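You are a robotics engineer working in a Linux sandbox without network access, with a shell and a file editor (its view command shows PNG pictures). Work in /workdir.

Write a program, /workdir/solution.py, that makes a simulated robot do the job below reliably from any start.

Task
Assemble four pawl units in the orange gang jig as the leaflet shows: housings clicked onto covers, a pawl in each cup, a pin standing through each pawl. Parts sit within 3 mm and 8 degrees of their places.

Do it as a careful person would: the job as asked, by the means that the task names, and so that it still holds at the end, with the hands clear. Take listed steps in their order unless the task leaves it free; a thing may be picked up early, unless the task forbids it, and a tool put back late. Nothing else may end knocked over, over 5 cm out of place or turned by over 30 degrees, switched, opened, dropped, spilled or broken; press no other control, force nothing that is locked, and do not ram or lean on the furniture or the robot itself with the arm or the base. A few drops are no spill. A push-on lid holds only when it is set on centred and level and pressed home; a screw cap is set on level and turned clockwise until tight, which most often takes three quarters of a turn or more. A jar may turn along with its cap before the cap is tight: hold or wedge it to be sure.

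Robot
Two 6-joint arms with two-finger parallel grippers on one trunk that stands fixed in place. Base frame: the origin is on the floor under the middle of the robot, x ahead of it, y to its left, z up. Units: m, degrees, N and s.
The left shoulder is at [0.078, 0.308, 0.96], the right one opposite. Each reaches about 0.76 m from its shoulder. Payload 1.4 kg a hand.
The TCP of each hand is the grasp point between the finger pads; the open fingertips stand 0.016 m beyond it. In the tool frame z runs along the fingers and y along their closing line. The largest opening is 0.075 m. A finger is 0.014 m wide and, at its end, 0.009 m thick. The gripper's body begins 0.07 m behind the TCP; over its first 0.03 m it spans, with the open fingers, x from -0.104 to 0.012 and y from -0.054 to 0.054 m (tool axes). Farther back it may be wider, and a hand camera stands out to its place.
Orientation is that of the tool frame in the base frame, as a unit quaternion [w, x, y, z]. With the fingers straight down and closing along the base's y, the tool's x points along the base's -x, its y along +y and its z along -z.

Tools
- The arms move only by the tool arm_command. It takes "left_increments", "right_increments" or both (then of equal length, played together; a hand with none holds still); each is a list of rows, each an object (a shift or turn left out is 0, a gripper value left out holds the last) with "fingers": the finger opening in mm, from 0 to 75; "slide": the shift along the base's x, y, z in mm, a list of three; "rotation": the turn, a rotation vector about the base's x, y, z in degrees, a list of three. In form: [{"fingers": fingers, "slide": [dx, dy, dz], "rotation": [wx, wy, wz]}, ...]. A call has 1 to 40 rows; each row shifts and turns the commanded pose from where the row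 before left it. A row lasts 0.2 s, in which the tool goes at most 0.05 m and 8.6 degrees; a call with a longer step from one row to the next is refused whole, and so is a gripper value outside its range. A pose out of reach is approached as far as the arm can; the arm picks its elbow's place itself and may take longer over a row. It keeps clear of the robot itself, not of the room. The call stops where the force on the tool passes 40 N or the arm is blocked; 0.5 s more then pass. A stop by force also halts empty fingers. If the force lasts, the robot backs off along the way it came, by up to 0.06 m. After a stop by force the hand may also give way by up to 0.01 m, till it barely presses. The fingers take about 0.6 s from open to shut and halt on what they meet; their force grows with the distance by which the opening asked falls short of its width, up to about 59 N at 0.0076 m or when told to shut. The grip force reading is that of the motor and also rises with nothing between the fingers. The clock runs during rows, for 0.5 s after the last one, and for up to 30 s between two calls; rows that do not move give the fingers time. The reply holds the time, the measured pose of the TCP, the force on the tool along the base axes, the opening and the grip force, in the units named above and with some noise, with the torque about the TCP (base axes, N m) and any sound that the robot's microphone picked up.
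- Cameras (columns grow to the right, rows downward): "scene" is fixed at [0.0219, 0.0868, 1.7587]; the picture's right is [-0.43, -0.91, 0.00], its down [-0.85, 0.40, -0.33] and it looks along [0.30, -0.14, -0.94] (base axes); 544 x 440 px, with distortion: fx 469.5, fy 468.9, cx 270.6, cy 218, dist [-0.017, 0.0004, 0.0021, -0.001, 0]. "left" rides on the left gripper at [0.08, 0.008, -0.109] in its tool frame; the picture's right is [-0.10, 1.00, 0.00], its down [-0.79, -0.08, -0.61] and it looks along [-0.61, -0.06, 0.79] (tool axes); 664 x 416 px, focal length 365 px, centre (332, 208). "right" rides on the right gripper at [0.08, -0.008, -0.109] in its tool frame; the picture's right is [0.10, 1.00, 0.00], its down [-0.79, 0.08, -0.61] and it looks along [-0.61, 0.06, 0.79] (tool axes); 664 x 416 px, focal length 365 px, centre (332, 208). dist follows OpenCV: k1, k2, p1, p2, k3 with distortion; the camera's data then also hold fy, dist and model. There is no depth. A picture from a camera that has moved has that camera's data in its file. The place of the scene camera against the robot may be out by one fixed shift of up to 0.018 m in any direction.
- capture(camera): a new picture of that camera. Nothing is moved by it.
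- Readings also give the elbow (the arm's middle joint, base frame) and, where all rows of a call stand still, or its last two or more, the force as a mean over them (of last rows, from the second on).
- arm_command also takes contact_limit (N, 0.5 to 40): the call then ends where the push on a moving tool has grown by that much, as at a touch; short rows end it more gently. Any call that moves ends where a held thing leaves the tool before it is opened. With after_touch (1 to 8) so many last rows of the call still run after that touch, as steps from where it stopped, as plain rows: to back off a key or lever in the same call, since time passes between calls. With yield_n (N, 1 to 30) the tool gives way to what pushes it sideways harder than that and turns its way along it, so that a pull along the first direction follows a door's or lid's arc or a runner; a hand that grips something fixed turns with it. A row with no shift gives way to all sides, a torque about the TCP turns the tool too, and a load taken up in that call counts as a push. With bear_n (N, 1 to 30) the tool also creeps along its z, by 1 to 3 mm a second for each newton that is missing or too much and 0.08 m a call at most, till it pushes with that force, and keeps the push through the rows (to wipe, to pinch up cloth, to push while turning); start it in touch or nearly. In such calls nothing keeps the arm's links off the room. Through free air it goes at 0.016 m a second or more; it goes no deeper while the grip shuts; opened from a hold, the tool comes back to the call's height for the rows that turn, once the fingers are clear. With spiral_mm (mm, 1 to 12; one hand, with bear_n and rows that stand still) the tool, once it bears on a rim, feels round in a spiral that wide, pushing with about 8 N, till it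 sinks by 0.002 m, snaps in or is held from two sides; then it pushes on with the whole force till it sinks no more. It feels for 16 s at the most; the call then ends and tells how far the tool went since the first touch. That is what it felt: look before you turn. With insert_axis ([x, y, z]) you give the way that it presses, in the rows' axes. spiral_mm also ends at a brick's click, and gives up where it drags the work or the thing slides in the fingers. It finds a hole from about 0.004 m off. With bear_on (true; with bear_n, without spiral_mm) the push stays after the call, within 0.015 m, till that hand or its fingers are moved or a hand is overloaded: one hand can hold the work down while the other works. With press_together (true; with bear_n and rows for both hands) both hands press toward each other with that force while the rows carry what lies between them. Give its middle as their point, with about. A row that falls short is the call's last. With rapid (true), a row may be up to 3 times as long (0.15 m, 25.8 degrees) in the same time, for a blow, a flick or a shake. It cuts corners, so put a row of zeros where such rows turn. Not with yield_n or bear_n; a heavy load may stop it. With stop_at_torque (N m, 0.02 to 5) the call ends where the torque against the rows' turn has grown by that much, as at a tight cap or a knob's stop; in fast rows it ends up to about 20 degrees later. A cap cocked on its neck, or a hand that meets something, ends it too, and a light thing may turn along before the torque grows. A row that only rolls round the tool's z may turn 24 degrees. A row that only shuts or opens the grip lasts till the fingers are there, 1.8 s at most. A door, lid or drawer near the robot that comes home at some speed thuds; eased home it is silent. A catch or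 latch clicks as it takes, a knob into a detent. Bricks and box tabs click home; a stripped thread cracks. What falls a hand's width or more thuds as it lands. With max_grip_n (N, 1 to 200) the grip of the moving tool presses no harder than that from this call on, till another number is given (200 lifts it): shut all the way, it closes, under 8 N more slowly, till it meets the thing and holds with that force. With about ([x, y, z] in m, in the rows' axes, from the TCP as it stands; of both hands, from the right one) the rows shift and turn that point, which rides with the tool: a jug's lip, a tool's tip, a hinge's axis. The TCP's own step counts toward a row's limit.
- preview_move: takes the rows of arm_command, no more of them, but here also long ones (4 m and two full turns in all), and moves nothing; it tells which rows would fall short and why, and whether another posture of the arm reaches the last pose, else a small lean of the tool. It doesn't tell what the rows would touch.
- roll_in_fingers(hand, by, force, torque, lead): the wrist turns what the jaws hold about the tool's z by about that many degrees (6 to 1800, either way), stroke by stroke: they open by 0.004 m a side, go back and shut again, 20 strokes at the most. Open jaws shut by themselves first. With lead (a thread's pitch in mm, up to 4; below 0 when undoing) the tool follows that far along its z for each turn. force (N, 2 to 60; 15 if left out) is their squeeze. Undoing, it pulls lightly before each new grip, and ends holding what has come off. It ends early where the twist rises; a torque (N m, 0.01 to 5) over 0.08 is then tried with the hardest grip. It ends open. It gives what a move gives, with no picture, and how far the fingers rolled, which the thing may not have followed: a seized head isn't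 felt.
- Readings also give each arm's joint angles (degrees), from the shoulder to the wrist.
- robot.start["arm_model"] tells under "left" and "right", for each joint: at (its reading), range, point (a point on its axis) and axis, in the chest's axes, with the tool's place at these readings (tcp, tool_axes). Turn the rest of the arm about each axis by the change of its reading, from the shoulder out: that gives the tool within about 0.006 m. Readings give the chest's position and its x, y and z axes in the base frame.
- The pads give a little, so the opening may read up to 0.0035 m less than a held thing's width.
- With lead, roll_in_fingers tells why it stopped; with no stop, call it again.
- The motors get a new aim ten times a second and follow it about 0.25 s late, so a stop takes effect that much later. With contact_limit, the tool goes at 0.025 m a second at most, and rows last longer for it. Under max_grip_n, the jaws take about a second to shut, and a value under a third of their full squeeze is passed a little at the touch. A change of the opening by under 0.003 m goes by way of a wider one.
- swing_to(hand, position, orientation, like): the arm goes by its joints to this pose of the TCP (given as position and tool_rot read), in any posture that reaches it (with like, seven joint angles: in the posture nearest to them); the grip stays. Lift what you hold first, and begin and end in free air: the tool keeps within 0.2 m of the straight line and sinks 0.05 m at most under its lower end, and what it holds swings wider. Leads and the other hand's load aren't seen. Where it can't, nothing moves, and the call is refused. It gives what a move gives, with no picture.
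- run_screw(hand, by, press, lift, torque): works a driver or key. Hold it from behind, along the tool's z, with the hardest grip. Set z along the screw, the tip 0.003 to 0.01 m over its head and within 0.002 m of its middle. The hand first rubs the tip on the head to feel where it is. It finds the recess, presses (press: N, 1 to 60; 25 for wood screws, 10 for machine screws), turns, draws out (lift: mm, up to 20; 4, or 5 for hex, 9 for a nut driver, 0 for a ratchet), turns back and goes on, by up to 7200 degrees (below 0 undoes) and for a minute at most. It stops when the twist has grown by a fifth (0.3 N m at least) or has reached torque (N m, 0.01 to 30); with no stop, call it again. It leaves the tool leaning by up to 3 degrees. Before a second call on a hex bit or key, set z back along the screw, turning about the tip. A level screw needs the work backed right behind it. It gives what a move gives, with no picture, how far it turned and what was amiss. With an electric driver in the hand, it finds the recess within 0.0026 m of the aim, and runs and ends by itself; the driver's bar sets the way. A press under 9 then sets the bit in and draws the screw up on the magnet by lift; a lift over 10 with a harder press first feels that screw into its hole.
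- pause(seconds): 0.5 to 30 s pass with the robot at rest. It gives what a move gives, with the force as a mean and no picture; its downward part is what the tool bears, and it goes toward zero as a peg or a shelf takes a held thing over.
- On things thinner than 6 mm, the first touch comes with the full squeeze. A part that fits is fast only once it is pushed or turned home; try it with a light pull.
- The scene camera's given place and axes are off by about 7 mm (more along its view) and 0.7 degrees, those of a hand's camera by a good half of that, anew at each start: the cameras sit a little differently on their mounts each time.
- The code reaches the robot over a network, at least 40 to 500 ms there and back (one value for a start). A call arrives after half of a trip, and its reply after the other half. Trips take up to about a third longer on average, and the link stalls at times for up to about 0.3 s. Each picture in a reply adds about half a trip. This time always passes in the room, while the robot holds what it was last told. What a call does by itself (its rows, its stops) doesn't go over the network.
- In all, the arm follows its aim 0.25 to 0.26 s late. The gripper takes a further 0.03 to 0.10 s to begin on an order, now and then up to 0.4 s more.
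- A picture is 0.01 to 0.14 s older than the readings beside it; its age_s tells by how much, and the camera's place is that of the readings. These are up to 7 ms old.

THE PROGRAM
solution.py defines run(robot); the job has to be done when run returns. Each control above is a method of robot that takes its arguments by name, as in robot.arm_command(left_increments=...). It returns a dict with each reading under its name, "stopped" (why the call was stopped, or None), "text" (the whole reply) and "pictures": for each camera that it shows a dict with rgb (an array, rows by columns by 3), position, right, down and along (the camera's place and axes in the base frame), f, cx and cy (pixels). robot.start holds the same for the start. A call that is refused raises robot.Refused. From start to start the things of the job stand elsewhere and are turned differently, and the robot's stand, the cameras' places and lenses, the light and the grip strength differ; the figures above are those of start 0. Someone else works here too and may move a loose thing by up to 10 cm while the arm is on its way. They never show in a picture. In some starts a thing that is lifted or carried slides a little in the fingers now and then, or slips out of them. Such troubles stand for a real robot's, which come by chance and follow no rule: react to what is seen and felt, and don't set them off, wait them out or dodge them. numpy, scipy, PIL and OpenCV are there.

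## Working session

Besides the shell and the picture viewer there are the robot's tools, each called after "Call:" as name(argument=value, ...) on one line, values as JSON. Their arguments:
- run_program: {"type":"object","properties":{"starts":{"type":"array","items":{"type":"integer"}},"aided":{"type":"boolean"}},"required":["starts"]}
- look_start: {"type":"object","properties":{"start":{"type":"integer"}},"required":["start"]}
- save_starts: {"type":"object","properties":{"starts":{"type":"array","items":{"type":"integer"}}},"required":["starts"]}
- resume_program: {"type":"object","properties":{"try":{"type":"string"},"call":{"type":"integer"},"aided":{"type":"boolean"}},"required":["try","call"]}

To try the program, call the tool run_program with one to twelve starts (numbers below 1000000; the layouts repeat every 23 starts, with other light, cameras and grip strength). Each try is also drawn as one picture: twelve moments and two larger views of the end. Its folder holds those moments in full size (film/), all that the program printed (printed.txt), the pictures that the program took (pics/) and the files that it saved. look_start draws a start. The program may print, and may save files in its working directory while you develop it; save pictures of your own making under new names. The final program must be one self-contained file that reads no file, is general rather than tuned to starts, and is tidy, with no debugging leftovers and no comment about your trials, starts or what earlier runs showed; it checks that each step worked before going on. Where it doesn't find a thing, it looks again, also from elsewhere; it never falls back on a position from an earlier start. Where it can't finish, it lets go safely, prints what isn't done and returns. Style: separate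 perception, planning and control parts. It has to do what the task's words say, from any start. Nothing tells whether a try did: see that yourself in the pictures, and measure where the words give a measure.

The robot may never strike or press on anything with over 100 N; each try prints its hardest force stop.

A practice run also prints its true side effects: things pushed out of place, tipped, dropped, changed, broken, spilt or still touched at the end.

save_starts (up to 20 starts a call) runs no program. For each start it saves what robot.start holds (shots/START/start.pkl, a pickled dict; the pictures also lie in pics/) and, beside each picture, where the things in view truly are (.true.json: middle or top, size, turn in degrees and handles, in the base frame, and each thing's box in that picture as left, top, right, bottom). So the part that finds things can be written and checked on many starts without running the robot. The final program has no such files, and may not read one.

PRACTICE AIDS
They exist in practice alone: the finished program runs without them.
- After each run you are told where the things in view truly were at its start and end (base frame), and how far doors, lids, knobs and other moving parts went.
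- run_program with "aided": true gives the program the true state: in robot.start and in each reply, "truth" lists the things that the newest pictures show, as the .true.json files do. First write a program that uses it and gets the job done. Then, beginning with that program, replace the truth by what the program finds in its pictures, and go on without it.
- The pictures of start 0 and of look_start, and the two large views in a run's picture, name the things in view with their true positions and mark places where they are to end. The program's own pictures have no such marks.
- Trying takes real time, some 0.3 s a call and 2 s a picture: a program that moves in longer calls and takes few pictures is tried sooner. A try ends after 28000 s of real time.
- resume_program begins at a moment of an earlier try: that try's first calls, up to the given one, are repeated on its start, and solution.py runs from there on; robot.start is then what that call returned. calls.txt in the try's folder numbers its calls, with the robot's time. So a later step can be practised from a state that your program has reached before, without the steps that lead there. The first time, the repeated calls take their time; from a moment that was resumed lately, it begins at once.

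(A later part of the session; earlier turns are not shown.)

```bash
cd /workdir && cat src/e_scene.py src/f_small.py
```

```text
class Scene:
    """All that is known of the table and of the two hands."""

    def __init__(self, start):
        self.belief, self.bodies, self.views = Belief(), [], []
        self.rigs = {side: Rig(self.belief, start, side) for side in SIDES}

    def all(self, *kinds):
        return [body for body in self.bodies if body.kind in kinds]

    def one(self, kind):
        return next(iter(self.all(kind)), None)

    def standing(self):
        return [body for body in self.bodies if not body.carrier]

    def others(self, view, body):
        """The bodies that may hide this one in a view, or show behind it."""
        carried = (view.rig.hand, view.rig.held) if body.carrier else ()
        return [other for other in (*carried, *self.standing()) if other not in (body, None) and other.kind != "leaflet"]

    def put(self, body, frame, noise, parents=()):
        """Gives a body a new pose, whose error hangs on those of the parents."""
        body.pose = frame
        self.belief.tie(body, noise, parents)
        if body not in self.bodies:
            self.bodies.append(body)

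    def put_on(self, body, support, relative, noise):
        self.put(body, support.pose @ relative, noise, [(support, adjoint(inv(relative)))])

    def put_seen(self, body, frame, view, noise):
        """Enters a body at the height of `frame` on the sight line from a view."""
        to_world = np.kron(np.eye(2), frame[:3, :3])
        ray = frame[:3, 3] - view.pose[:3, 3]
        level = np.diag([1.0, 1, 1, 0, 0, 1])
        level[:3, 2] -= ray / ray[2]
        self.put(body, frame, to_world.T @ noise @ to_world,
                 [(view, to_world.T @ level @ to_world @ adjoint(inv(frame) @ view.pose))])

    def forget(self, body):
        self.bodies.remove(body)
        self.belief.drop(body)

    def bench(self):
        """The near right and far left corner of the bench; a cautious guess while the rack is unknown."""
        rack = self.one("rack")
        return np.add(BENCH, rack.pose[:2, 3]) if rack else np.array([(300, -450), (900, 450)])

    def grab(self, rig, body, grasp):
        """Moves a body into the hand, whose pads have centred it and squared it up."""
        frame, pinch = inv(rig.camera()) @ body.pose @ grasp.pose @ inv(grasp.settled), grasp.pinch
        parents = [(node, -adjoint(inv(frame)) @ matrix) for node, matrix in rig.camera_parents()]
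        self.put(body, frame, np.zeros((6, 6)), [(body, np.eye(6)), *parents])
        body.carrier, rig.held, rig.grasp, rig.sureness, rig.sightings = rig.side, body, grasp, 1.0, []
        self.stir(rig, (0.3, 2, 0.2), (2, 1.5, 2.5))
        self.belief.loosen(body, spread(0, (0, 0, 4 * (body.kind == "pawl"))))
        in_hand = inv(rig.hand.pose) @ body.pose
        closing = in_hand[1, :3]
        square = np.array([AHEAD, LEFT] if abs(closing[2]) > 0.7 else [UP])
        rows = np.vstack([np.r_[closing, np.cross(pinch, closing)], np.c_[0 * square, np.cross(square, closing)]])
        askew = (2.5 if body.kind == "pin" else 0.8) * DEG
        self.belief.measure([body, rig.hand], np.c_[rows, -rows @ adjoint(inv(in_hand))],
                            -np.r_[apply(in_hand, pinch)[1], square @ closing], [0.2] + [askew] * len(square))

    def stir(self, rig, shift, angle):
        """Allows that the held body has moved by so much, in the tool's axes, about where it is pinched."""
        body = rig.held
        lever = adjoint(pose(rig.grasp.pinch, (inv(body.pose) @ rig.hand.pose)[:3, :3]))
        self.belief.loosen(body, lever @ spread(shift, angle) @ lever.T)

    def let_go(self, rig, shift, angle):
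        """Leaves the held body where the hand has it, give or take so much."""
        body, rig.held = rig.held, None
        parents = [(node, adjoint(inv(body.pose)) @ matrix) for node, matrix in rig.camera_parents()]
        self.put(body, rig.camera() @ body.pose, spread(shift, angle), [(body, np.eye(6)), *parents])
        body.carrier = None

    def observe(self, side, picture):
        """Takes a picture in: first the fingers or what they hold, then all that stands in view."""
        rig = self.rigs[side]
        rig.follow(camera_pose(picture) @ inv(rig.mount))
        view = View(picture, rig)
        self.belief.tie(view, spread(0.1, 0.02), rig.camera_parents())
        self.views.append(view)
        if len(self.views) > 16:
            self.belief.drop(self.views.pop(0))
        if not rig.held:
            self.track_hand(view)
        elif rig.held.kind == "pin":
            self.track_tip(view)
        else:
            self.track_load(view)
        view.mask_out([body for body in (rig.hand, rig.held) if body])
        self.track(view, [body for body in self.standing() if worth_tracking(view, body)])
        return view

    def track(self, view, bodies):
        """Fits bodies to a view, leaving out those that the picture doesn't bear out."""
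        while bodies:
            fit = Fit(self, [view], bodies)
            view.scores.update({body: (fit.shares[body], fit.lengths[body]) for body in bodies})
            kept = [body for body in bodies if fit.shares[body] > body.least_share]
            if not any(fit.lengths[body] for body in bodies if body not in kept):
                fit.commit()
                break
            bodies = kept
        for body, (share, length) in view.scores.items():
            if length > (50 if body.small else 130):
                body.misses = body.misses + 1 if share < body.least_share else 0

    def track_hand(self, view):
        """Fits the fingers; while their place is open to doubt, from several starting points."""
        rig, hand = view.rig, view.rig.hand
        self.belief.fade(rig.bloom, np.r_[np.ones(len(CUES)), 0], 0.6)
        doubt = np.sqrt(np.diag(self.belief.of(hand))[:2])
        shifts = grid((-1, 0, 1), (-1, 0, 1)) * doubt if doubt.min() > 1 else np.zeros((1, 2))
        fit = max((Fit(self, [view], [hand], np.r_[np.zeros(6), shift]) for shift in shifts),
                  key=lambda fit: fit.shares[hand])
        view.scores[hand] = fit.shares[hand], fit.lengths[hand]
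        if fit.shares[hand] > 0.62:
            fit.commit()

    def track_load(self, view):
        """Fits what the hand holds; where that fits badly, tries whether it has slid or turned in the fingers."""
        rig, body = view.rig, view.rig.held
        start, cov, pinch = body.pose, self.belief.cov.copy(), pose(rig.grasp.pinch)
        closing = (inv(start) @ rig.hand.pose)[:3, 1]

        def tried(shift, spin=0, swing=0):
            body.pose, self.belief.cov = start, cov.copy()
            self.stir(rig, (shift, shift / 8, shift), (shift, 4 * shift, shift))
            body.pose = start @ pinch @ pose(rotation=rot(swing * DEG * closing) @ turn(UP, spin * DEG)) @ inv(pinch)
            self.belief.loosen(body, spread(0, (0, 0, 5 * shift * (body.kind == "pawl"))))
            fit = Fit(self, [view], [body])
            return fit.shares[body] - shift / 20 - abs(swing) / 300, fit, body.pose, self.belief.cov

        trials = [tried(0)]
        if trials[0][0] < 0.9 * rig.sureness:
            trials.append(tried(0.7))
        if max(trial[0] for trial in trials) < max(0.75 * rig.sureness, 0.45):
            spins = range(-45, 46, 15) if body.kind == "pawl" else [0]
            trials += [tried(1.5, spin, swing) for spin, swing in grid(spins, (-16, 0, 16))]
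        length = trials[0][1].lengths[body]
        _, fit, frame, best_cov = max(trials, key=lambda trial: (trial[0] - 0.3) * min(trial[1].lengths[body], length))
        view.scores[body] = fit.shares[body], fit.lengths[body]
        body.pose, self.belief.cov = start, cov
        if fit.shares[body] > 0.45:
            body.pose, self.belief.cov = frame, best_cov
            fit.commit()
            rig.sureness = (rig.sureness + fit.shares[body]) / 2

    def track_tip(self, view):
        """Fits a held pin by its tip, which alone shows how it has swung, while that is clear of other things."""
        rig, pin, deviations = view.rig, view.rig.held, np.array([0.5, 0.8])
        tip = pin.pose[:3, 3]
        if first_met(view, tip + 1.5 * np.r_[np.eye(3), -np.eye(3)], self.others(view, pin)).max() >= 0:
            return
        rig.sightings = [view, *rig.sightings[:4]]
        offset, merit = tip_offset(rig.sightings, pin)
        if merit > 0.4 and len(rig.sightings) > 1:
            rows = np.c_[np.eye(2), -tip[:2] / tip[2]] @ pin.pose[:3, :3] @ np.eye(3, 6) * view.focal / tip[2]
            if offset @ np.linalg.solve(rows @ self.belief.of(pin) @ rows.T + np.diag(deviations ** 2), offset) > 9:
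                self.stir(rig, (0.4, 0.1, 0.4), (2.5, 5, 0))
            self.belief.measure([pin], rows, offset, deviations)
            view.scores[pin] = merit, 0

    def rest_tip(self, support, levels):
        """Takes a held pin that the newest picture has near one of a body's levels to be standing on it."""
        view = self.views[-1]
        pin = view.rig.held
        relative = inv(support.pose) @ view.pose @ pin.pose
        gap, row = min(np.subtract(levels, relative[2, 3]), key=abs), np.r_[relative[2, :3], 0, 0, 0]
        if abs(gap) < 2.5:
            rows = np.r_[row, row @ adjoint(inv(pin.pose)), -row @ adjoint(inv(relative))]
            self.belief.measure([pin, view, support], rows[None], [gap], [0.4])

    def adopt(self, views, guesses, least_share, least_length):
        """Enters the best of some guesses (kind, pose, noise) at one new body, if the views bear it out."""
        def tried(kind, frame, noise):
            body = Body(kind, frame)
            self.put_seen(body, frame, views[-1], noise)
            return body, Fit(self, views, [body])

        merits = []
        for guess in guesses:
            body, fit = tried(*guess)
            good = fit.shares[body] > least_share and fit.lengths[body] > least_length
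            merits.append(good * fit.shares[body] * fit.lengths[body] ** 0.25)
            self.forget(body)
        if max(merits, default=0) == 0:
            return None
        body, fit = tried(*guesses[np.argmax(merits)])
        fit.commit()
        views[-1].scores[body] = fit.shares[body], fit.lengths[body]
        return body


def tip_offset(views, pin):
    """How many pixels from its expected place a held pin's tip shows, and how clearly.

    The pin mirrors whatever is near, so its outline is sought as any change of colour that stays in
    one place through several views, newest first.
    """
    tip, head = views[0].pixels(apply(pin.pose, np.outer((0, PIN_LENGTH), UP)))
    way, cone = unit(tip - head), views[0].pixels(apply(pin.pose, pin.shape.lumps()[0]))
    normals = arc(0, 0, 1, -90, 90, 9) @ [way, way[::-1] * (1, -1)]
    outline, flank = cone[(cone @ normals.T).argmax(0)], np.outer((1.5, 3, 5, 7, 9), way)
    outline = np.r_[outline[0] - flank, outline, outline[-1] - flank]
    normals = np.pad(normals, ((len(flank), len(flank)), (0, 0)), "edge")
    shifts, merit = grid(np.arange(-8, 8.1, 0.25), np.arange(-9, 9.1, 0.25)), 0
    pixels = outline + shifts[:, None] * ((outline - head) @ way / np.linalg.norm(tip - head))[:, None]
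    for age, view in enumerate(views):
        colours = np.log(cv2.GaussianBlur(view.rgb, (0, 0), 0.6) + 25)
        profile = [sample(colours, pixels + k * normals) for k in (-2.25, -0.75, 0.75, 2.25)]
        inside, across, outside = np.linalg.norm(np.diff(profile, axis=0), axis=-1)
        sharpness = (2 * across - inside - outside) / (2 * across + inside + outside + 0.06)
        sides = np.array([side.mean(1) for side in np.split(sharpness, (7, 12), axis=1)])
        merit += 0.75 ** age * (sides.mean(0) + sides.min(0)) / 2
    best = np.argmax(merit - shifts ** 2 @ (0.001, 0.0015))
    return shifts[best], merit[best]


def worth_tracking(view, body):
    middle = apply(inv(view.pose), body.middle)
    reach = 260 if body.small else 520
    return body.kind != "leaflet" and not body.buried and 20 < middle[2] and np.linalg.norm(middle) < reach + body.shape.radius \
        and view.inside(view.pixels(middle), -body.shape.radius * view.focal / middle[2])


def outline_field(views, material, height, cell):
    """The directions in which a material begins, on a level plane, and the plane's points."""
    xs, ys = np.arange(130, 860, cell), np.arange(-680, 680, cell)
    points = np.stack([*np.meshgrid(xs, ys, indexing="ij"), np.full((len(xs), len(ys)), height)], -1)
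    total, count = 0, 0
    for view in views:
        pixels = view.project(points)
        seen = view.shows(pixels) & (np.linalg.norm(points - view.pose[:3, 3], axis=-1) < 640)
        level = sample(view.material(material), pixels)
        slope = np.stack([ndimage.gaussian_filter(level, 1.2, order=order) for order in ((1, 0), (0, 1))], -1)
        total = total + slope / (np.linalg.norm(slope, axis=-1, keepdims=True) + 0.04) * seen[..., None]
        count = count + seen
    return (total / np.maximum(count, 1)[..., None]).astype(np.float32), points


def find_outlines(views, kind, material, height, cell, yaws, least):
    """Yields places where the pictures show a shape's outline, best first, each as its likeliest poses."""
    field, points = outline_field(views, material, height, cell)
    shape = shape_of(kind)
    rim = shape.rim & (shape.cues == material) & (np.abs(shape.points[:, 2] - height) < 7)
    half = int(np.linalg.norm(shape.points[rim, :2], axis=1).max() / cell) + 2
    padded, scores = np.pad(field, ((half, half), (half, half), (0, 0))), []
    for rotation in turn(UP, yaws * DEG):
        stencil = np.zeros((2 * half + 1, 2 * half + 1, 2), np.float32)
        cells = np.round(shape.points[rim] @ rotation[:2].T / cell).astype(int) + half
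        np.add.at(stencil, tuple(cells.T), -shape.first[rim] @ rotation[:2].T * shape.length[rim, None])
        scores.append(cv2.matchTemplate(padded, stencil, cv2.TM_CCORR) / shape.length[rim].sum())
    scores = np.array(scores)
    for _ in range(6):
        if scores.max() < least:
            return
        place = np.unravel_index(scores.argmax(), scores.shape)[1:]
        near = np.linalg.norm(points - points[place], axis=-1) < 45
        local, frames = scores[:, near], []
        for _ in range(2):
            k, cell_index = np.unravel_index(local.argmax(), local.shape)
            frames.append(flat_pose(*points[near][cell_index, :2], 0, yaws[k]))
            local[np.abs((yaws - yaws[k] + 180) % 360 - 180) < 25] = -1
        scores[:, near] = -1
        yield frames


def is_taken(scene, point, margin):
    """Whether a point on the table lies near the middle of a known shell, or under a fixture."""
    return any(np.linalg.norm((body.middle - point)[:2]) < 45 for body in scene.all("cover", "housing")
               if not body.carrier) or \
        any(body.shape.distance(apply(inv(body.pose), point)) < margin
            for body in scene.all("jig", "strip", "rack", "leaflet"))


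def discover(scene, view):
    """Looks in one view for the fixtures, covers and housings that are still unknown."""
    def on_table(shift, angle):
        return spread((shift, shift, 0.2), (0.15, 0.15, angle))

    if not scene.one("jig"):
        for frames in find_outlines([view], "jig", "orange", PLATE, 6, np.arange(-45, 45, 5), 0.4):
            guesses = [("jig", frames[0] @ flat_pose(0, 0, 0, yaw), on_table(6, 3)) for yaw in (0, 90, 180, 270)]
            if scene.adopt([view], guesses, 0.6, 900):
                break
    if not (scene.one("strip") and scene.one("rack")):
        for frames in find_outlines([view], "strip", "blue", 7, 3, np.arange(-90, 90, 4), 0.55):
            if not is_taken(scene, frames[0][:3, 3], 30):
                scene.adopt([view], [(kind, frames[0], on_table(4, 3)) for kind in ("strip", "rack")
                                     if not scene.one(kind)], 0.6, 200)
    if len(scene.all("cover", "housing")) < 2 * len(STATIONS):
        for like, height, least in (("cover", 17, 0.55), ("housing", 9, 0.3)):
            for frames in find_outlines([view], like, "white", height, 2.5, np.arange(-180, 180, 10), least):
                if not is_taken(scene, frames[0][:3, 3], 15):
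                    scene.adopt([view], [(kind, frame, on_table(4, 6))
                                         for kind in ("cover", "housing") for frame in frames], 0.65, 130)


def discover_leaflet(scene, views):
    for frames in find_outlines(views, "leaflet", "white", 1, 5, np.arange(-30, 31, 3), 0.35):
        if frames[0][0, 3] > 450:
            scene.put(Body("leaflet", frames[0]), frames[0], spread(5, 2))
            return


def dark_spots(scene, views, centre, reach):
    """Points around `centre` that look dark in every view that shows them, likeliest first."""
    points = np.stack(np.meshgrid(*(centre[k] + np.arange(-reach, reach, 2.0) for k in (0, 1)),
                                  centre[2] + np.arange(-6, 11, 4), indexing="ij"), -1)
    points = points.reshape(len(points), -1, 3)
    votes, count = 0, 0
    for view in views:
        pixels = view.project(points)
        seen = view.shows(pixels)
        votes = votes + seen * np.log(sample(cv2.GaussianBlur(view.material("grey"), (0, 0), 5), pixels) + 0.05)
        count = count + seen
    darkness = np.exp(votes / np.maximum(count, 1)) * (count >= 2)
    points, darkness = points[darkness > 0.45], darkness[darkness > 0.45]
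    for body in scene.standing():
        local = apply(inv(body.pose), points)
        if body.kind in ("strip", "rack"):
            darkness[np.hypot(local[:, 0] - BOLT[0], np.abs(local[:, 1]) - BOLT[1]) < 5] = 0
        else:
            distances = body.shape.distance(local)
            darkness *= (distances > (5 if body.kind == "pawl" else 1)) * np.where(distances < 12, 0.6, 1)
    while darkness.any():
        spot = points[darkness.argmax()]
        darkness[np.linalg.norm(points - spot, axis=1) < 9] = 0
        yield spot


def tangent_planes(view, spot):
    """Outward normals of the planes through the camera that touch the dark blob at a spot."""
    centre, radius = view.project(spot), 14 * view.focal / apply(inv(view.pose), spot)[2]
    rows, columns = np.indices(view.clear.shape)
    near = np.hypot(columns - centre[0], rows - centre[1]) < radius
    labels = ndimage.label(near & view.clear & (view.material("grey") > 0.5))[0]
    label = view.shows(centre) and labels[int(centre[1]), int(centre[0])]
    if not label:
        return np.zeros((0, 3))
    blob, directions = np.argwhere(labels == label)[:, ::-1], circle(0, 0, 1)
    touches = blob[(blob @ directions.T).argmax(0)] + 0.5 * directions
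    normals = np.c_[directions, -((touches - view.centre) * directions).sum(1) / view.focal]
    return unit(normals[view.shows(touches + 2 * directions)]) @ view.pose[:3, :3].T


@functools.cache
def all_rotations():
    heights = np.linspace(1, -1, 330)
    leans = turn(UP, 2.39996 * np.arange(330)) @ turn(LEFT, np.arccos(heights))
    return (leans[:, None] @ turn(UP, np.arange(0, 360, 10) * DEG)).reshape(-1, 3, 3)


def pawl_poses(views, spot, count=7):
    """The distinct poses of a pawl whose silhouettes best fill the dark blobs at a spot."""
    planes = [tangent_planes(view, spot) for view in views]
    if sum(len(normals) > 10 for normals in planes) < 2:
        return []
    normals = np.vstack(planes)
    levels = np.concatenate([own @ (view.pose[:3, 3] - spot) for own, view in zip(planes, views)])
    rotations, corners = all_rotations(), shape_of("pawl").corners
    corners = corners[ConvexHull(corners).vertices]
    gaps = levels - functools.reduce(np.maximum, (rotations @ corner @ normals.T for corner in corners))
    rows, weights = np.c_[normals, np.ones(len(normals))], np.ones_like(gaps)
    for _ in range(3):
        normal_matrix = (weights @ (rows[:, :, None] * rows[:, None]).reshape(-1, 16)).reshape(-1, 4, 4)
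        shifts = np.linalg.solve(normal_matrix + np.diag([0.01, 0.01, 0.01, 5]), ((weights * gaps) @ rows)[..., None])
        weights = 1 / (1 + (gaps - shifts[..., 0] @ rows.T) ** 2 / 0.5)
    merit, frames = weights.mean(1), []
    while len(frames) < count and merit.max() > 0.55:
        best = merit.argmax()
        frames.append(pose(spot + shifts[best, :3, 0], rotations[best]))
        merit[(rotations * rotations[best]).sum((1, 2)) > 1 + 2 * np.cos(30 * DEG)] = 0
    return frames


def discover_pawls(scene, views, centre, reach):
    """Enters the unknown pawls that some close views show around a point."""
    if len(views) < 2:
        return []
    found = []
    for spot in itertools.islice(dark_spots(scene, views, centre, reach), 14):
        if len(scene.all("pawl")) >= len(STATIONS) or any(np.linalg.norm(p.middle - spot) < 11 for p in found):
            continue
        rough = scene.adopt(views, [("pawl", frame, spread(1, 7)) for frame in pawl_poses(views, spot)], 0.45, 100)
        if rough:
            scene.forget(rough)
            pawl = scene.adopt(views, [("pawl", rough.pose @ flat_pose(0, 0, 0, spin), spread(0.8, 7))
                                       for spin in (0, 120, 240)], 0.7, 100)
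            if pawl and any(np.linalg.norm(p.middle - pawl.middle) < 6 for p in scene.all("pawl") if p is not pawl):
                scene.forget(pawl)
            elif pawl:
                settle_flat(scene, pawl)
                found.append(pawl)
    return found


def discover_pins(scene, views):
    """Enters the unknown pins that some close views show standing in the rack."""
    for frame in scene.one("rack").pose @ pose(grid([0], SLOTS, [RACK_FLOOR])):
        if views and all(apart(pin.pose, frame)[0] > 10 for pin in scene.all("pin")):
            scene.adopt(views, [("pin", frame, spread(0.4, (1.5, 1.5, 0)))], 0.3, 40)


def shank_shows(views, seat):
    """Whether most views show a pale streak where the shank of a seated pin leaves its pawl."""
    contrasts, axis = [], apply(seat, np.outer(np.linspace(15, 19, 5), UP))
    for view in views:
        side = unit(np.cross(axis[0] - view.pose[:3, 3], UP))
        lines = axis + np.arange(-1.2, 1.21, 0.2)[:, None, None] * side
        left, middle, right = (sample(view.cue("orange", 0.6), view.project(lines + k * side)).mean(1)
                               for k in (-2.5, 0, 2.5))
        beside = np.maximum(left, right)
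        contrasts.append(((middle - beside) / (middle + beside + 30)).max())
    return np.median(contrasts or [0]) > 0.16


def dropped_poses(kind, relative):
    """Groups of guesses, likelier first, at how a part has come to rest that was let go at a pose from its seat."""
    x, y, yaw = *relative[:2, 3], yaw_of(relative)
    leans = [turn(UP, way * DEG) @ turn(LEFT, lean * DEG) @ turn(UP, (yaw - way) * DEG)
             for way, lean in grid(range(0, 360, 30), (16, 33))]
    if kind == "pawl":
        corners = shape_of(kind).corners
        return ([flat_pose(x / 2, y / 2, 0, yaw + spin) for spin in (0, -14, 14)],
                [flat_pose(0, 0, 0, yaw + spin) for spin in range(0, 360, 20)]
                + [pose(-2 * lean[:, 2] * (1, 1, 0) - (corners @ lean[2]).min() * UP, lean) for lean in leans])
    if kind == "pin":
        floor = SEATS["pawl"] - SEATS["pin"]
        return ([np.eye(4), flat_pose(x, y, floor)],
                [pose(floor * UP - 6 * lean[:, 2] * (1, 1, 0), lean) for lean in leans])
    return ([relative, np.eye(4)],
            [flat_pose(x, y, z, yaw + spin) for z, spin in grid((0, 6, 12, 20), (-12, 0, 12))])


def settle_flat(scene, body):
    """Takes a body that looks nearly level to be level, and one that is nearly on the table to be on it."""
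    if tilt_of(body.pose) < 9:
        up = body.pose[2, :3]
        scene.belief.measure([body], np.eye(6)[3:5], np.cross(UP, up)[:2], np.full(2, DEG))
        if abs(body.pose[2, 3]) < 2:
            scene.belief.measure([body], np.r_[up, 0, 0, 0][None], -body.pose[2:3, 3], [0.15])
```

```bash
cd /workdir && cat src/g_plan.py
```

```text
# ============================================================================
# Planning
# ============================================================================

FINGERTIP = 17.3
# The room that a finger takes up, as boxes (low corner, high corner) with y counted from its inner face.
FINGER_BOXES = (((-7, 0, 5.3), (7, 9, FINGERTIP)), ((-32.5, 0, -12.7), (8, 10.2, 5.3)), ((-74, 0, -60), (8, 26, -12.7)))
# The hand behind its fingers as rounded boxes (low corner, high corner, radius): palm, wrist, camera.
BULK = (((-104, -54, -100), (12, 54, -60), 3), ((-75, -25, -235), (-15, 25, -100), 30),
        ((20, -10, -122), (87, 10, -118), 26))
ROBOT_STAND = (178, 145)
DOWNWARD = np.diag([-1.0, 1, -1])
YAWS = turn(UP, np.arange(0, 360, 30) * DEG)
# Leans at which a part may be let go, and their costs. Up to 60 degrees a pawl falls onto its flat side.
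LEANS = {0: 0, 12: 0.4, 24: 1.5, 34: 3, 44: 5, 52: 5, 59: 7, 100: 12, 115: 12, 180: 20}

Move = collections.namedtuple("Move", "side grasp goal direct")
Shove = collections.namedtuple("Shove", "side start end edge")


def hand_rotations(yaws, tilts):
    """Tool axes with level pads; a positive tilt points the fingers away from the camera."""
    return turn(UP, np.multiply(yaws, DEG)) @ turn(LEFT, np.multiply(tilts, -DEG)) @ DOWNWARD


def box_distance(coordinates, low, high):
    return np.sqrt(sum(np.square(c - c.clip(a, b)) for c, a, b in zip(coordinates, low, high)))


def hand_distance(points, width, bulk=BULK):
    """Distance of points in the tool's axes from the fingers and the bulk behind them."""
    x, y, z = np.ascontiguousarray(np.moveaxis(points, -1, 0), np.float32)
    folded = x, np.abs(y) - np.float32(width / 2), z
    return functools.reduce(np.minimum, [box_distance(folded, low, high) for low, high in FINGER_BOXES]
                            + [box_distance((x, y, z), low, high) - radius for low, high, radius in bulk])


def hand_corners(width):
    """The hand's outermost points, each with a radius."""
    finger = np.vstack([grid(*zip(low, high), [0]) for low, high in FINGER_BOXES]) + (0, width / 2, 0, 0)
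    table = np.vstack([finger, finger * (1, -1, 1, 1), *(grid(*zip(low, high), [r]) for low, high, r in BULK)])
    return table[:, :3], table[:, 3]


class Obstacles:
    """The bench, the wall on its right, the robot's own stand and the bodies that stand on the bench."""

    def __init__(self, scene, ignore=()):
        self.bodies = [body for body in scene.standing() if body not in ignore]
        self.margins = [10 * (body.kind == "leaflet") for body in self.bodies]
        self.unseen_leaflet, self.wall = not scene.one("leaflet"), scene.bench()[0, 1] + 25

    def distances(self, points):
        """Distance of points from each body and, last, from the stand."""
        return [*(body.shape.distance(apply(inv(body.pose), points)) - margin
                  for body, margin in zip(self.bodies, self.margins)),
                np.linalg.norm(np.maximum(points[..., ::2] - ROBOT_STAND, 0), axis=-1)]

    def distance(self, points):
        return np.min(self.distances(points), axis=0)

    def clearance(self, tools, width, load=None):
        """How far the hand stays from everything at each pose, with the points of a load if given."""
        corners, radii = hand_corners(width)
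        if load is not None:
            corners, radii = np.r_[corners, load], np.r_[radii, np.zeros(len(load))]
        corners = apply(tools, corners)
        to_bodies = self.distances(corners)
        distances = np.min([*to_bodies, corners[..., 2], corners[..., 1] - self.wall], axis=0)
        if self.unseen_leaflet:
            distances = np.minimum(distances, np.maximum(550 - corners[..., 0], corners[..., 2] - 290))
        nearest = (distances - radii).min(1)
        for body, margin, to_body in zip(self.bodies, self.margins, to_bodies):
            close = (to_body - radii).min(1) < np.minimum(nearest, 15) + 30
            if close.any():
                points = apply(inv(tools[close]) @ body.pose, body.shape.skin)
                nearest[close] = np.minimum(nearest[close], hand_distance(points, width).min(1) - margin)
        return nearest


def grasp_family(kind, width, line, yaws, tilts, depths, shifts, purchase):
    """Grasps that pinch a part along a line of contact.

    For each way of holding the hand and each depth of the fingertips beyond the line's middle, it
    keeps the sideways shift that covers the most of the line without touching the rest of the part.
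    """
    line, skin = np.linspace(*line, 15), shape_of(kind).skin
    for yaw, tilt, depth in grid(yaws, tilts, depths):
        rotation = hand_rotations(yaw, tilt)
        poses = pose(line[7], rotation) @ pose(grid(shifts, [0], [depth - FINGERTIP]))
        points = apply(inv(poses), skin[np.linalg.norm(skin - line[7], axis=1) < width / 2 + 40])
        free = np.min([hand_distance(points, width + more, ()).min(1) for more in (1.2, 6, 12)], axis=0) > 0.5
        x, _, z = np.moveaxis(apply(inv(poses), line), -1, 0)
        inset = np.min([FINGERTIP - z, FINGER_BOXES[0][1][0] - np.abs(x)], axis=0)
        covered = free * ramp(inset, 0, 2).mean(1) * np.linalg.norm(line[-1] - line[0])
        best = np.argmax(covered - 0.01 * np.abs(shifts))
        if covered[best] > 0.35 * purchase:
            yield Grasp(poses[best], poses[best], width, line[7], 3 * max(0, 1 - covered[best] / purchase))


def corner_grasps(corner):
    """Grasps that pinch a corner of the pawl's plate flatwise, just clear of the hub."""
    for swing, shift, flip, roll in grid((-28, -14, 0, 14, 28), (-3.5, 0, 3.5), (1, -1), (0, 12, 24, 34)):
        outward = turn(UP, swing * DEG) @ unit(corner)
        purchase, sideways = corner @ outward - 4.8, np.cross(outward, UP)
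        pinch = corner - purchase / 2 * outward + PAWL_PLATE / 2 * UP
        tool = pose((FINGERTIP - purchase / 2) * outward + shift * sideways,
                    np.c_[flip * sideways, flip * UP, -outward])
        yield Grasp(pose(pinch, turn(sideways, -roll * DEG)) @ tool, pose(pinch) @ tool, PAWL_PLATE, pinch,
                    2 * (4.8 - purchase) + abs(shift) / 4 + (roll / 28) ** 2)


def rim_grasps(corner, shifts):
    """Grasps that take an overturned pawl across its plate, from a corner to the opposite edge."""
    middle, heading = 1.85 * unit(corner), angle_about(UP, LEFT, corner) / DEG
    return grasp_family("pawl", 15.4, (middle, middle + PAWL_PLATE * UP), (heading, heading + 180),
                        np.arange(132, 229, 8), (3, 4.5), shifts, 3)


@functools.cache
def grasps_of(kind):
    """All grasps of a kind of part, as one Grasp of arrays."""
    around, tilts, shifts = np.arange(0, 360, 15), np.arange(-32, 49, 8), np.arange(-8, 8.1, 1)
    if kind == "cover":
        rows = [*grasp_family(kind, 2 * BODY_RADIUS, ((0, 0, 12), (1, 0, 18)), (0, 180), tilts, (4, 6), shifts, 5.5),
                *(grasp._replace(cost=grasp.cost + 3) for grasp in grasp_family(
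                    kind, 69.7, ((5.8, 0, 12), (5.8, 0, 17)), (90, 270), tilts, (5,), shifts, 4))]
    elif kind == "housing":
        rows = grasp_family(kind, 22.44, ((0, 0, 21), (0, 0, 34)), around, tilts, (3, 6), shifts, 11)
    elif kind == "pawl":
        rows = list(grasp_family(kind, 7.6, ((0, 0, 3.4), (0, 0, PAWL_HEIGHT)), around, np.arange(-56, 57, 8),
                                 (-0.3, 0.8, 1.8), shifts, 3.5))
        for corner in np.array(PAWL_CORNERS):
            rows += [*corner_grasps(corner), *rim_grasps(corner, shifts)]
    else:
        head = (0, 0, PIN_LENGTH - 2), (0, 0, PIN_LENGTH)
        rows = [grasp._replace(cost=grasp.cost + ((tilt - 8) / 16) ** 2) for tilt in range(-8, 33, 8)
                for grasp in grasp_family(kind, 4.92, head, around, [tilt], [4.5], shifts, 2)]
    return Grasp(*map(np.array, zip(*rows)))


def approach_width(width):
    return min(75, width + (8 if width < 10 else 16))


def release_width(width):
    return min(75, width + (3.6 if width < 4 else 6 if width < 10 else 9))


def reach_costs(rig, tools):
    """What it costs to work at tool poses; infinite where the arm cannot, or cannot lift from there.

    A leaning hand, a joint near its limit, an arm across the trunk and a stretched elbow each add to it.
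    """
    costs = np.full(tools.shape[:-2], np.inf)
    upright = (tools[..., 2, 2] < -0.6) & (rig.outward * tools[..., 1, 3] > -200)
    low, high = (rig.rough_postures(raised(tools[upright], lift)) for lift in (0, 60))
    slack = np.minimum(rig.chain.slack(low), rig.chain.slack(high))
    lean = np.arccos(np.clip(-tools[upright][:, 2, 2], -1, 1)) / DEG
    crossing = low[:, 0] / DEG
    strains = np.maximum([lean / 28, (11 - slack) / 5, (crossing - 58) / 6, (50 - low[:, 2] / DEG) / 20], 0)
    costs[upright] = np.where(slack > 2.5, np.square(strains).sum(0), np.inf)
    return costs


def shun_costs(side, tools, shunned):
    """The cost of tool poses that are like earlier ones, given as (side, pose), from which nothing came."""
    costs = np.zeros(len(tools))
    for other, tool in shunned:
        offsets = inv(tool) @ tools
        costs += 2.5 * (other == side) * (np.linalg.norm(offsets[:, :3, 3], axis=1) < 15) \
            * (np.linalg.norm(rotvec(offsets), axis=1) < 12 * DEG)
    return costs


class Router:
    """Finds the cheapest way to bring a part to one of some goals, at once or by way of a set-down."""

    SET_DOWN = 4.0

    def __init__(self, scene, part, start, goals, goal_costs, stages=(), shunned=()):
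        threaded = [pin for pin in scene.all("pin") if part.kind == "pawl" and apart(pin.pose, part.pose)[0] < 8]
        self.rigs, self.obstacles = scene.rigs, Obstacles(scene, [part, *threaded])
        self.grasps = grasps_of(part.kind)
        self.count, self.goal_costs = len(self.grasps.pose), np.reshape(goal_costs, (-1, 1))
        self.places = np.array([start, *goals, *stages])
        self.goals, self.stages = slice(1, 1 + len(goals)), slice(1 + len(goals), None)
        self.costs = np.full((len(self.places), len(SIDES) * self.count), np.inf)
        self.checked = np.zeros((len(self.places), self.count), bool)
        self.own = np.tile(self.grasps.cost, len(SIDES))
        tools = start @ self.grasps.pose
        self.costs[0] = np.hstack([reach_costs(self.rigs[side], tools) + shun_costs(side, tools, shunned)
                                   for side in SIDES])
        self._estimate(self.goals)

    def _estimate(self, rows):
        tools = self.places[rows, None] @ self.grasps.settled
        self.costs[rows] = np.hstack([reach_costs(self.rigs[side], tools) for side in SIDES])

    def _check(self, place, ranking):
        """Adds the cost of tight clearance to the likeliest grasps at a place that are still unchecked."""
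        ranking = np.where(self.checked[place], np.inf, ranking.reshape(len(SIDES), -1).min(0))
        batch = np.argsort(ranking)[:12]
        for width in set(self.grasps.width[batch]):
            chosen = batch[np.isfinite(ranking[batch]) & (self.grasps.width[batch] == width)]
            if len(chosen):
                tools = self.places[place] @ (self.grasps.settled if place else self.grasps.pose)[chosen]
                opened = approach_width(width) if place == 0 else release_width(width)
                room = np.array([self.obstacles.clearance(raised(tools, lift), opening) for lift, opening
                                 in ((0, width), (0, opened), (4, opened), (10, opened), (22, opened))])
                self.costs[place].reshape(len(SIDES), -1)[:, chosen] += \
                    np.where(room > 0.3, 1.2 * np.exp(-np.maximum(room, 0) / 1.5), np.inf).sum(0)
                self.checked[place, chosen] = True

    def _legs(self, staged):
        """The cheapest route by the present estimates: its cost, and its legs as (from, to, option)."""
        picking, placing = self.costs[0] + self.own, self.costs[self.goals] + self.goal_costs
        goal, option = np.unravel_index(np.argmin(picking + placing), placing.shape)
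        best = picking[option] + placing[goal, option], [(0, 1 + goal, option)]
        if staged:
            there, onward = picking + self.costs[self.stages], self.costs[self.stages] + self.own + placing.min(0)
            distances = np.linalg.norm(self.places[self.stages, None, :3, 3] - self.places[:2, :3, 3], axis=2)
            nearer = distances[:, 1] < np.linalg.norm((self.places[0] - self.places[1])[:3, 3]) - 30
            totals = there.min(1) + distances.sum(1) / 400 \
                + np.minimum(onward.min(1), np.where(nearer, 50 + distances[:, 1] / 20, np.inf))
            stage = np.argmin(totals)
            if totals[stage] + self.SET_DOWN < best[0]:
                place, option = self.stages.start + stage, onward[stage].argmin()
                legs = [(0, place, there[stage].argmin()), (place, 1 + placing[:, option].argmin(), option)]
                best = totals[stage] + self.SET_DOWN, legs[:1 + np.isfinite(onward[stage].min())]
        return best

    def _search(self, staged):
        for _ in range(400):
            cost, legs = self._legs(staged)
            unchecked = [(place, start, end) for start, end, option in legs for place in (start, end)
                         if not self.checked[place, option % self.count]]
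            if not np.isfinite(cost) or not unchecked:
                return cost, legs
            place, start, end = unchecked[0]
            self._check(place, self.costs[start] + self.costs[end] + self.own)
        return np.inf, []

    def first_move(self):
        """The route's first move, which is `direct` if it ends on a goal; None if there is no way."""
        cost, legs = self._search(False)
        if cost > self.SET_DOWN + 2 and len(self.places) > self.stages.start:
            self._estimate(self.stages)
            cost, legs = self._search(True)
        if not np.isfinite(cost):
            return None
        _, end, option = legs[0]
        side, grasp = divmod(option, self.count)
        return Move(SIDES[side], Grasp(*(field[grasp] for field in self.grasps)), self.places[end], end < self.goals.stop)


def free_spots(scene, part, count):
    """Bare places on the bench, spread evenly."""
    (near, right), (_, left) = scene.bench()
    spots = grid(np.arange(near + 65, 620, 12), np.arange(right + 150, left - 150, 12), [9])
    room = Obstacles(scene, [part]).distance(spots) - part.shape.radius
    merit, chosen = np.where(room > 6, np.minimum(room, 45), 0), []
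    while merit.any() and len(chosen) < count:
        chosen.append(spots[np.argmax(merit - spots[:, 0] / 30 - 1e3 * (merit == 0))] * (1, 1, 0))
        merit[np.linalg.norm(spots[:, :2] - chosen[-1][:2], axis=1) < 55] = 0
    return np.reshape(chosen, (-1, 3))


def resting_poses(part, spots, rotations):
    """The part turned in each way, with its middle over each spot and its lowest point on the table."""
    frames = pose(rotation=rotations)
    middles = apply(frames, part.shape.middle[None])[:, 0]
    middles[:, 2] = np.minimum(apply(frames, part.shape.corners)[..., 2].min(1), 0)
    return pose(spots[:, None] - middles, rotations).reshape(-1, 4, 4)


def spare_places(scene, part):
    """Where a part can be left upright for a while: a pin in the rack, the others on the bare table."""
    if part.kind != "pin":
        return resting_poses(part, free_spots(scene, part, 14), YAWS)
    feet = apply(scene.one("rack").pose, grid([0], SLOTS, [RACK_FLOOR]))
    feet = feet[Obstacles(scene, [part]).distance(feet + (PIN_LENGTH - 2) * UP) > 4]
    return pose(feet[:, None], YAWS).reshape(-1, 4, 4)


def leaning_places(scene, part, near, tops, most):
    """Poses and their costs in which a part can be let go over the bare table near a point.

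    They lean by up to `most` degrees, such that one of the part's own directions `tops` comes toward upright.
    """
    spots = free_spots(scene, part, 14)
    spots = spots[np.argsort(np.linalg.norm(spots - near, axis=1) + spots[:, 0])[:4]]
    leans, drops = [lean for lean in LEANS if lean <= most], np.array([0, 2.5])
    rotations = YAWS[:, None, None] @ [turn(unit(np.cross(top, UP)), np.multiply(leans, DEG)) for top in tops]
    places = raised(resting_poses(part, spots, rotations.reshape(-1, 3, 3))[:, None], drops).reshape(-1, 4, 4)
    return places, np.resize(np.add.outer([LEANS[lean] for lean in leans], 1.5 * drops), len(places))


def plan_move(scene, part, goals, goal_costs, shunned):
    """The next move toward a goal. A tipped part, other than a pin, is first stood up on the bare table."""
    tilt = tilt_of(part.pose)
    if tilt < 12 or part.kind == "pin":
        return Router(scene, part, part.pose, goals, goal_costs, spare_places(scene, part), shunned).first_move()
    tops = [part.pose[2, :3]] if tilt < 150 else [LEFT, -LEFT]
    places, costs = leaning_places(scene, part, part.middle, tops, tilt + 8 if part.small else 12)
    move = Router(scene, part, part.pose, places, costs, (), shunned).first_move()
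    return move and move._replace(direct=False)


def plan_shove(scene, pawl, shunned, swerves=(-18, 0, 18), depth=3.2):
    """A stroke of the shut fingers that meets a pawl `depth` under its top; None if there is no room for one.

    With no swerve it runs toward the flat side, onto which it tips a lying pawl. The hand leans
    into the stroke, so that the hub can rise behind the fingers' leading edge.
    """
    corners, obstacles = apply(pawl.pose, pawl.shape.corners), Obstacles(scene, [pawl])
    top = corners[corners[:, 2] > corners[:, 2].max() - 1].mean(0)
    heading = np.arctan2(-pawl.pose[1, 2], -pawl.pose[0, 2]) / DEG
    options = []
    for swerve, lean, face in grid(swerves, (16, 22, 28), (90, 180, 270)):
        way, upright = turn(UP, (heading + swerve) * DEG) @ AHEAD, hand_rotations(heading + swerve + face, 0)
        edge = way @ upright * FINGER_BOXES[0][1] + FINGERTIP * UP
        stroke = top - depth * UP + np.outer(np.linspace(-9, 15, 5), way)
        tools = pose(stroke, turn(np.cross(UP, way), lean * DEG) @ upright) @ pose(-edge)
        landing = (top + np.outer((7, 12, 17), way)) * (1, 1, 0) + (corners[:, 2].min() + 6) * UP
        if obstacles.distance(landing).min() > 4:
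            for side, rig in scene.rigs.items():
                cost = reach_costs(rig, tools).max() + shun_costs(side, tools[:1], shunned)[0]
                options.append((cost + abs(swerve) / 20 + (28 - lean) / 5, side, tools, edge))
    for cost, side, tools, edge in sorted(options, key=lambda option: option[0]):
        if np.isfinite(cost) and obstacles.clearance(np.r_[tools, raised(tools[::4], 20)], 0).min() > 1:
            return Shove(side, tools[0], tools[-1], edge)
    return None


def tool_for(rig, place):
    """The tool pose at which the hand has its load at a place, or at each of many."""
    return place @ inv(rig.held.pose) @ rig.hand.pose


def load_pose(rig):
    return rig.camera() @ rig.held.pose


def foot_of(rig):
    """The origin of what the hand holds, in the tool's axes."""
    return (inv(rig.hand.pose) @ rig.held.pose)[:3, 3]


def stroke_after(place):
    """How the open fingers go sideways to lay a pawl flat that they have let go in a steep pose."""
    return -16 * unit(place[:3, 2] * (1, 1, 0)) * (40 < tilt_of(place) < 80)


def plan_release(scene, rig, places, costs):
    """The number of the cheapest place at which the hand can leave its load as it lies; None if there is none."""
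    tools, obstacles = tool_for(rig, places), Obstacles(scene)
    costs = costs + reach_costs(rig, tools)
    for index in np.argsort(costs)[:min(150, np.isfinite(costs).sum())]:
        way = pose([np.zeros(3), *(stroke_after(places[index]) + np.outer((0, 8, 22), UP))]) @ tools[index]
        if obstacles.clearance(way, release_width(rig.grasp.width - 0.8)).min() > 0:
            return index
    return None


def plan_set_down(scene, rig, wanted):
    """Where the hand can leave its load for a while: at the wanted place or else a spare one; None if nowhere."""
    def choices():
        if wanted is not None:
            yield wanted[None], 0
        here, places = rig.tool()[:3, 3], spare_places(scene, rig.held)
        yield places, np.linalg.norm(places[:, :3, 3] - here, axis=1) / 100
        yield leaning_places(scene, rig.held, here, [-tool_for(rig, np.eye(4))[:3, 2]], 180)

    for places, costs in choices():
        index = plan_release(scene, rig, places, costs)
        if index is not None:
            return places[index]
    return None


def drawn_back(rig, tool, retreats, lifts):
    """Poses over a tool pose, each drawn back toward the arm's shoulder; only those that the arm reaches."""
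    back = unit((rig.chain.points[0] - tool[:3, 3]) * (1, 1, 0))
    tools = rig.within_limits(pose(np.outer(retreats, back)) @ raised(tool, lifts))
    return tools[rig.chain.slack(rig.rough_postures(tools)) > 1]


def way_points(rig, tool):
    retreats, heights = grid((0, 40, 110), (90, 115, 150, 200)).T
    return drawn_back(rig, tool, retreats, np.maximum(heights - tool[2, 3], 0))


def plan_transit(scene, rig, goal, margin=12):
    """Tool poses by way of which the hand gets to a goal, lifting as little as is safe; None if there are none.

    Away from its ends the way keeps a margin from everything, or else a smaller one.
    """
    obstacles, start = Obstacles(scene), rig.tool()
    load = apply(inv(rig.hand.pose) @ rig.held.pose, thinned(rig.held.shape.skin, 8)) if rig.held else None
    ends = obstacles.clearance(np.array([start, goal]), rig.width, load)

    def are_clear(tools):
        distances = np.linalg.norm(tools[:, None, :3, 3] - [start[:3, 3], goal[:3, 3]], axis=2)
        needed = np.minimum(margin, (ends - 1 + margin / 80 * distances).min(1))
        return obstacles.clearance(tools, rig.width, load) >= needed

    @functools.cache
    def is_open(first, second):
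        return are_clear(rig.rough_tools(np.linspace(postures[first], postures[second], 13))).all()

    vias = np.array([*way_points(rig, start), *way_points(rig, goal), pose((330, 180 * rig.outward, 240), DOWNWARD)])
    tools = np.array([start, goal, *vias[are_clear(vias)]])
    postures, steps, low = rig.rough_postures(tools), tools[:, None, :3, 3] - tools[:, :3, 3], tools[:, 2, 3] < 82
    lengths = 30 + np.linalg.norm(steps, axis=2) + 50 * np.linalg.norm(postures[:, None] - postures, axis=2)
    lengths[(low[:, None] | low) & (np.linalg.norm(steps[..., :2], axis=2) > 42)] = np.inf
    while rig.chain.slack(postures[1]) > 1:
        previous, route = dijkstra(lengths, indices=0, return_predecessors=True)[1], [1]
        if previous[1] < 0:
            break
        while route[0]:
            route.insert(0, previous[route[0]])
        blocked = next((leg for leg in zip(route, route[1:]) if not is_open(*leg)), None)
        if blocked is None:
            return tools[route[1:]]
        lengths[blocked] = np.inf
    return plan_transit(scene, rig, goal, margin / 2) if margin > 4 else None


def parking_pose(scene, rig):
    """A high pose on the arm's own side."""
    return pose((270, np.clip(450 * rig.outward, *(scene.bench()[:, 1] + (125, -100))), 240), DOWNWARD)


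def plan_view(scene, rig, target, distance, yaw=0, tilt=0, avoid=()):
    """The cost and the tool pose of a view of a point, as near as may be to a wanted yaw and tilt.

    The point shows just above the fingertips. Directions near those in `avoid` cost more.
    """
    options = grid(np.arange(-150, 151, 15), np.arange(-30, 41, 10), distance * np.array([1, 1.15, 1.35, 1.7]))
    rotations = hand_rotations(options[:, 0], options[:, 1])
    camera = inv(rig.hand.pose)
    sight = rotations @ camera[:3, :3] @ unit((0, -0.29, 1))
    tools = pose(target - options[:, 2:] * sight - rotations @ camera[:3, 3], rotations)
    slack = rig.chain.slack(rig.rough_postures(tools))
    costs = ((options[:, 0] - yaw) / 40) ** 2 + ((options[:, 1] - tilt) / 20) ** 2 \
        + 6 * (options[:, 2] / distance - 1) + (np.maximum(10 - slack, 0) / 5) ** 2
    for direction in avoid:
        costs += 6 * ramp(sight @ direction, np.cos(28 * DEG), 1)
    costs[slack < 3] = np.inf
    obstacles = Obstacles(scene)
    for batch in np.array_split(np.argsort(costs)[:np.isfinite(costs).sum()], 30):
        if len(batch):
            rays = target - np.linspace(25, 120, 20)[:, None] * sight[batch, None]
            room = np.min([obstacles.clearance(tools[batch], width) for width in (rig.width, 40, 75)], axis=0)
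            good = (room > 14) & (obstacles.distance(rays).min(1) > 4)
            if good.any():
                return costs[batch[good][0]], tools[batch[good][0]]
    return np.inf, None
```

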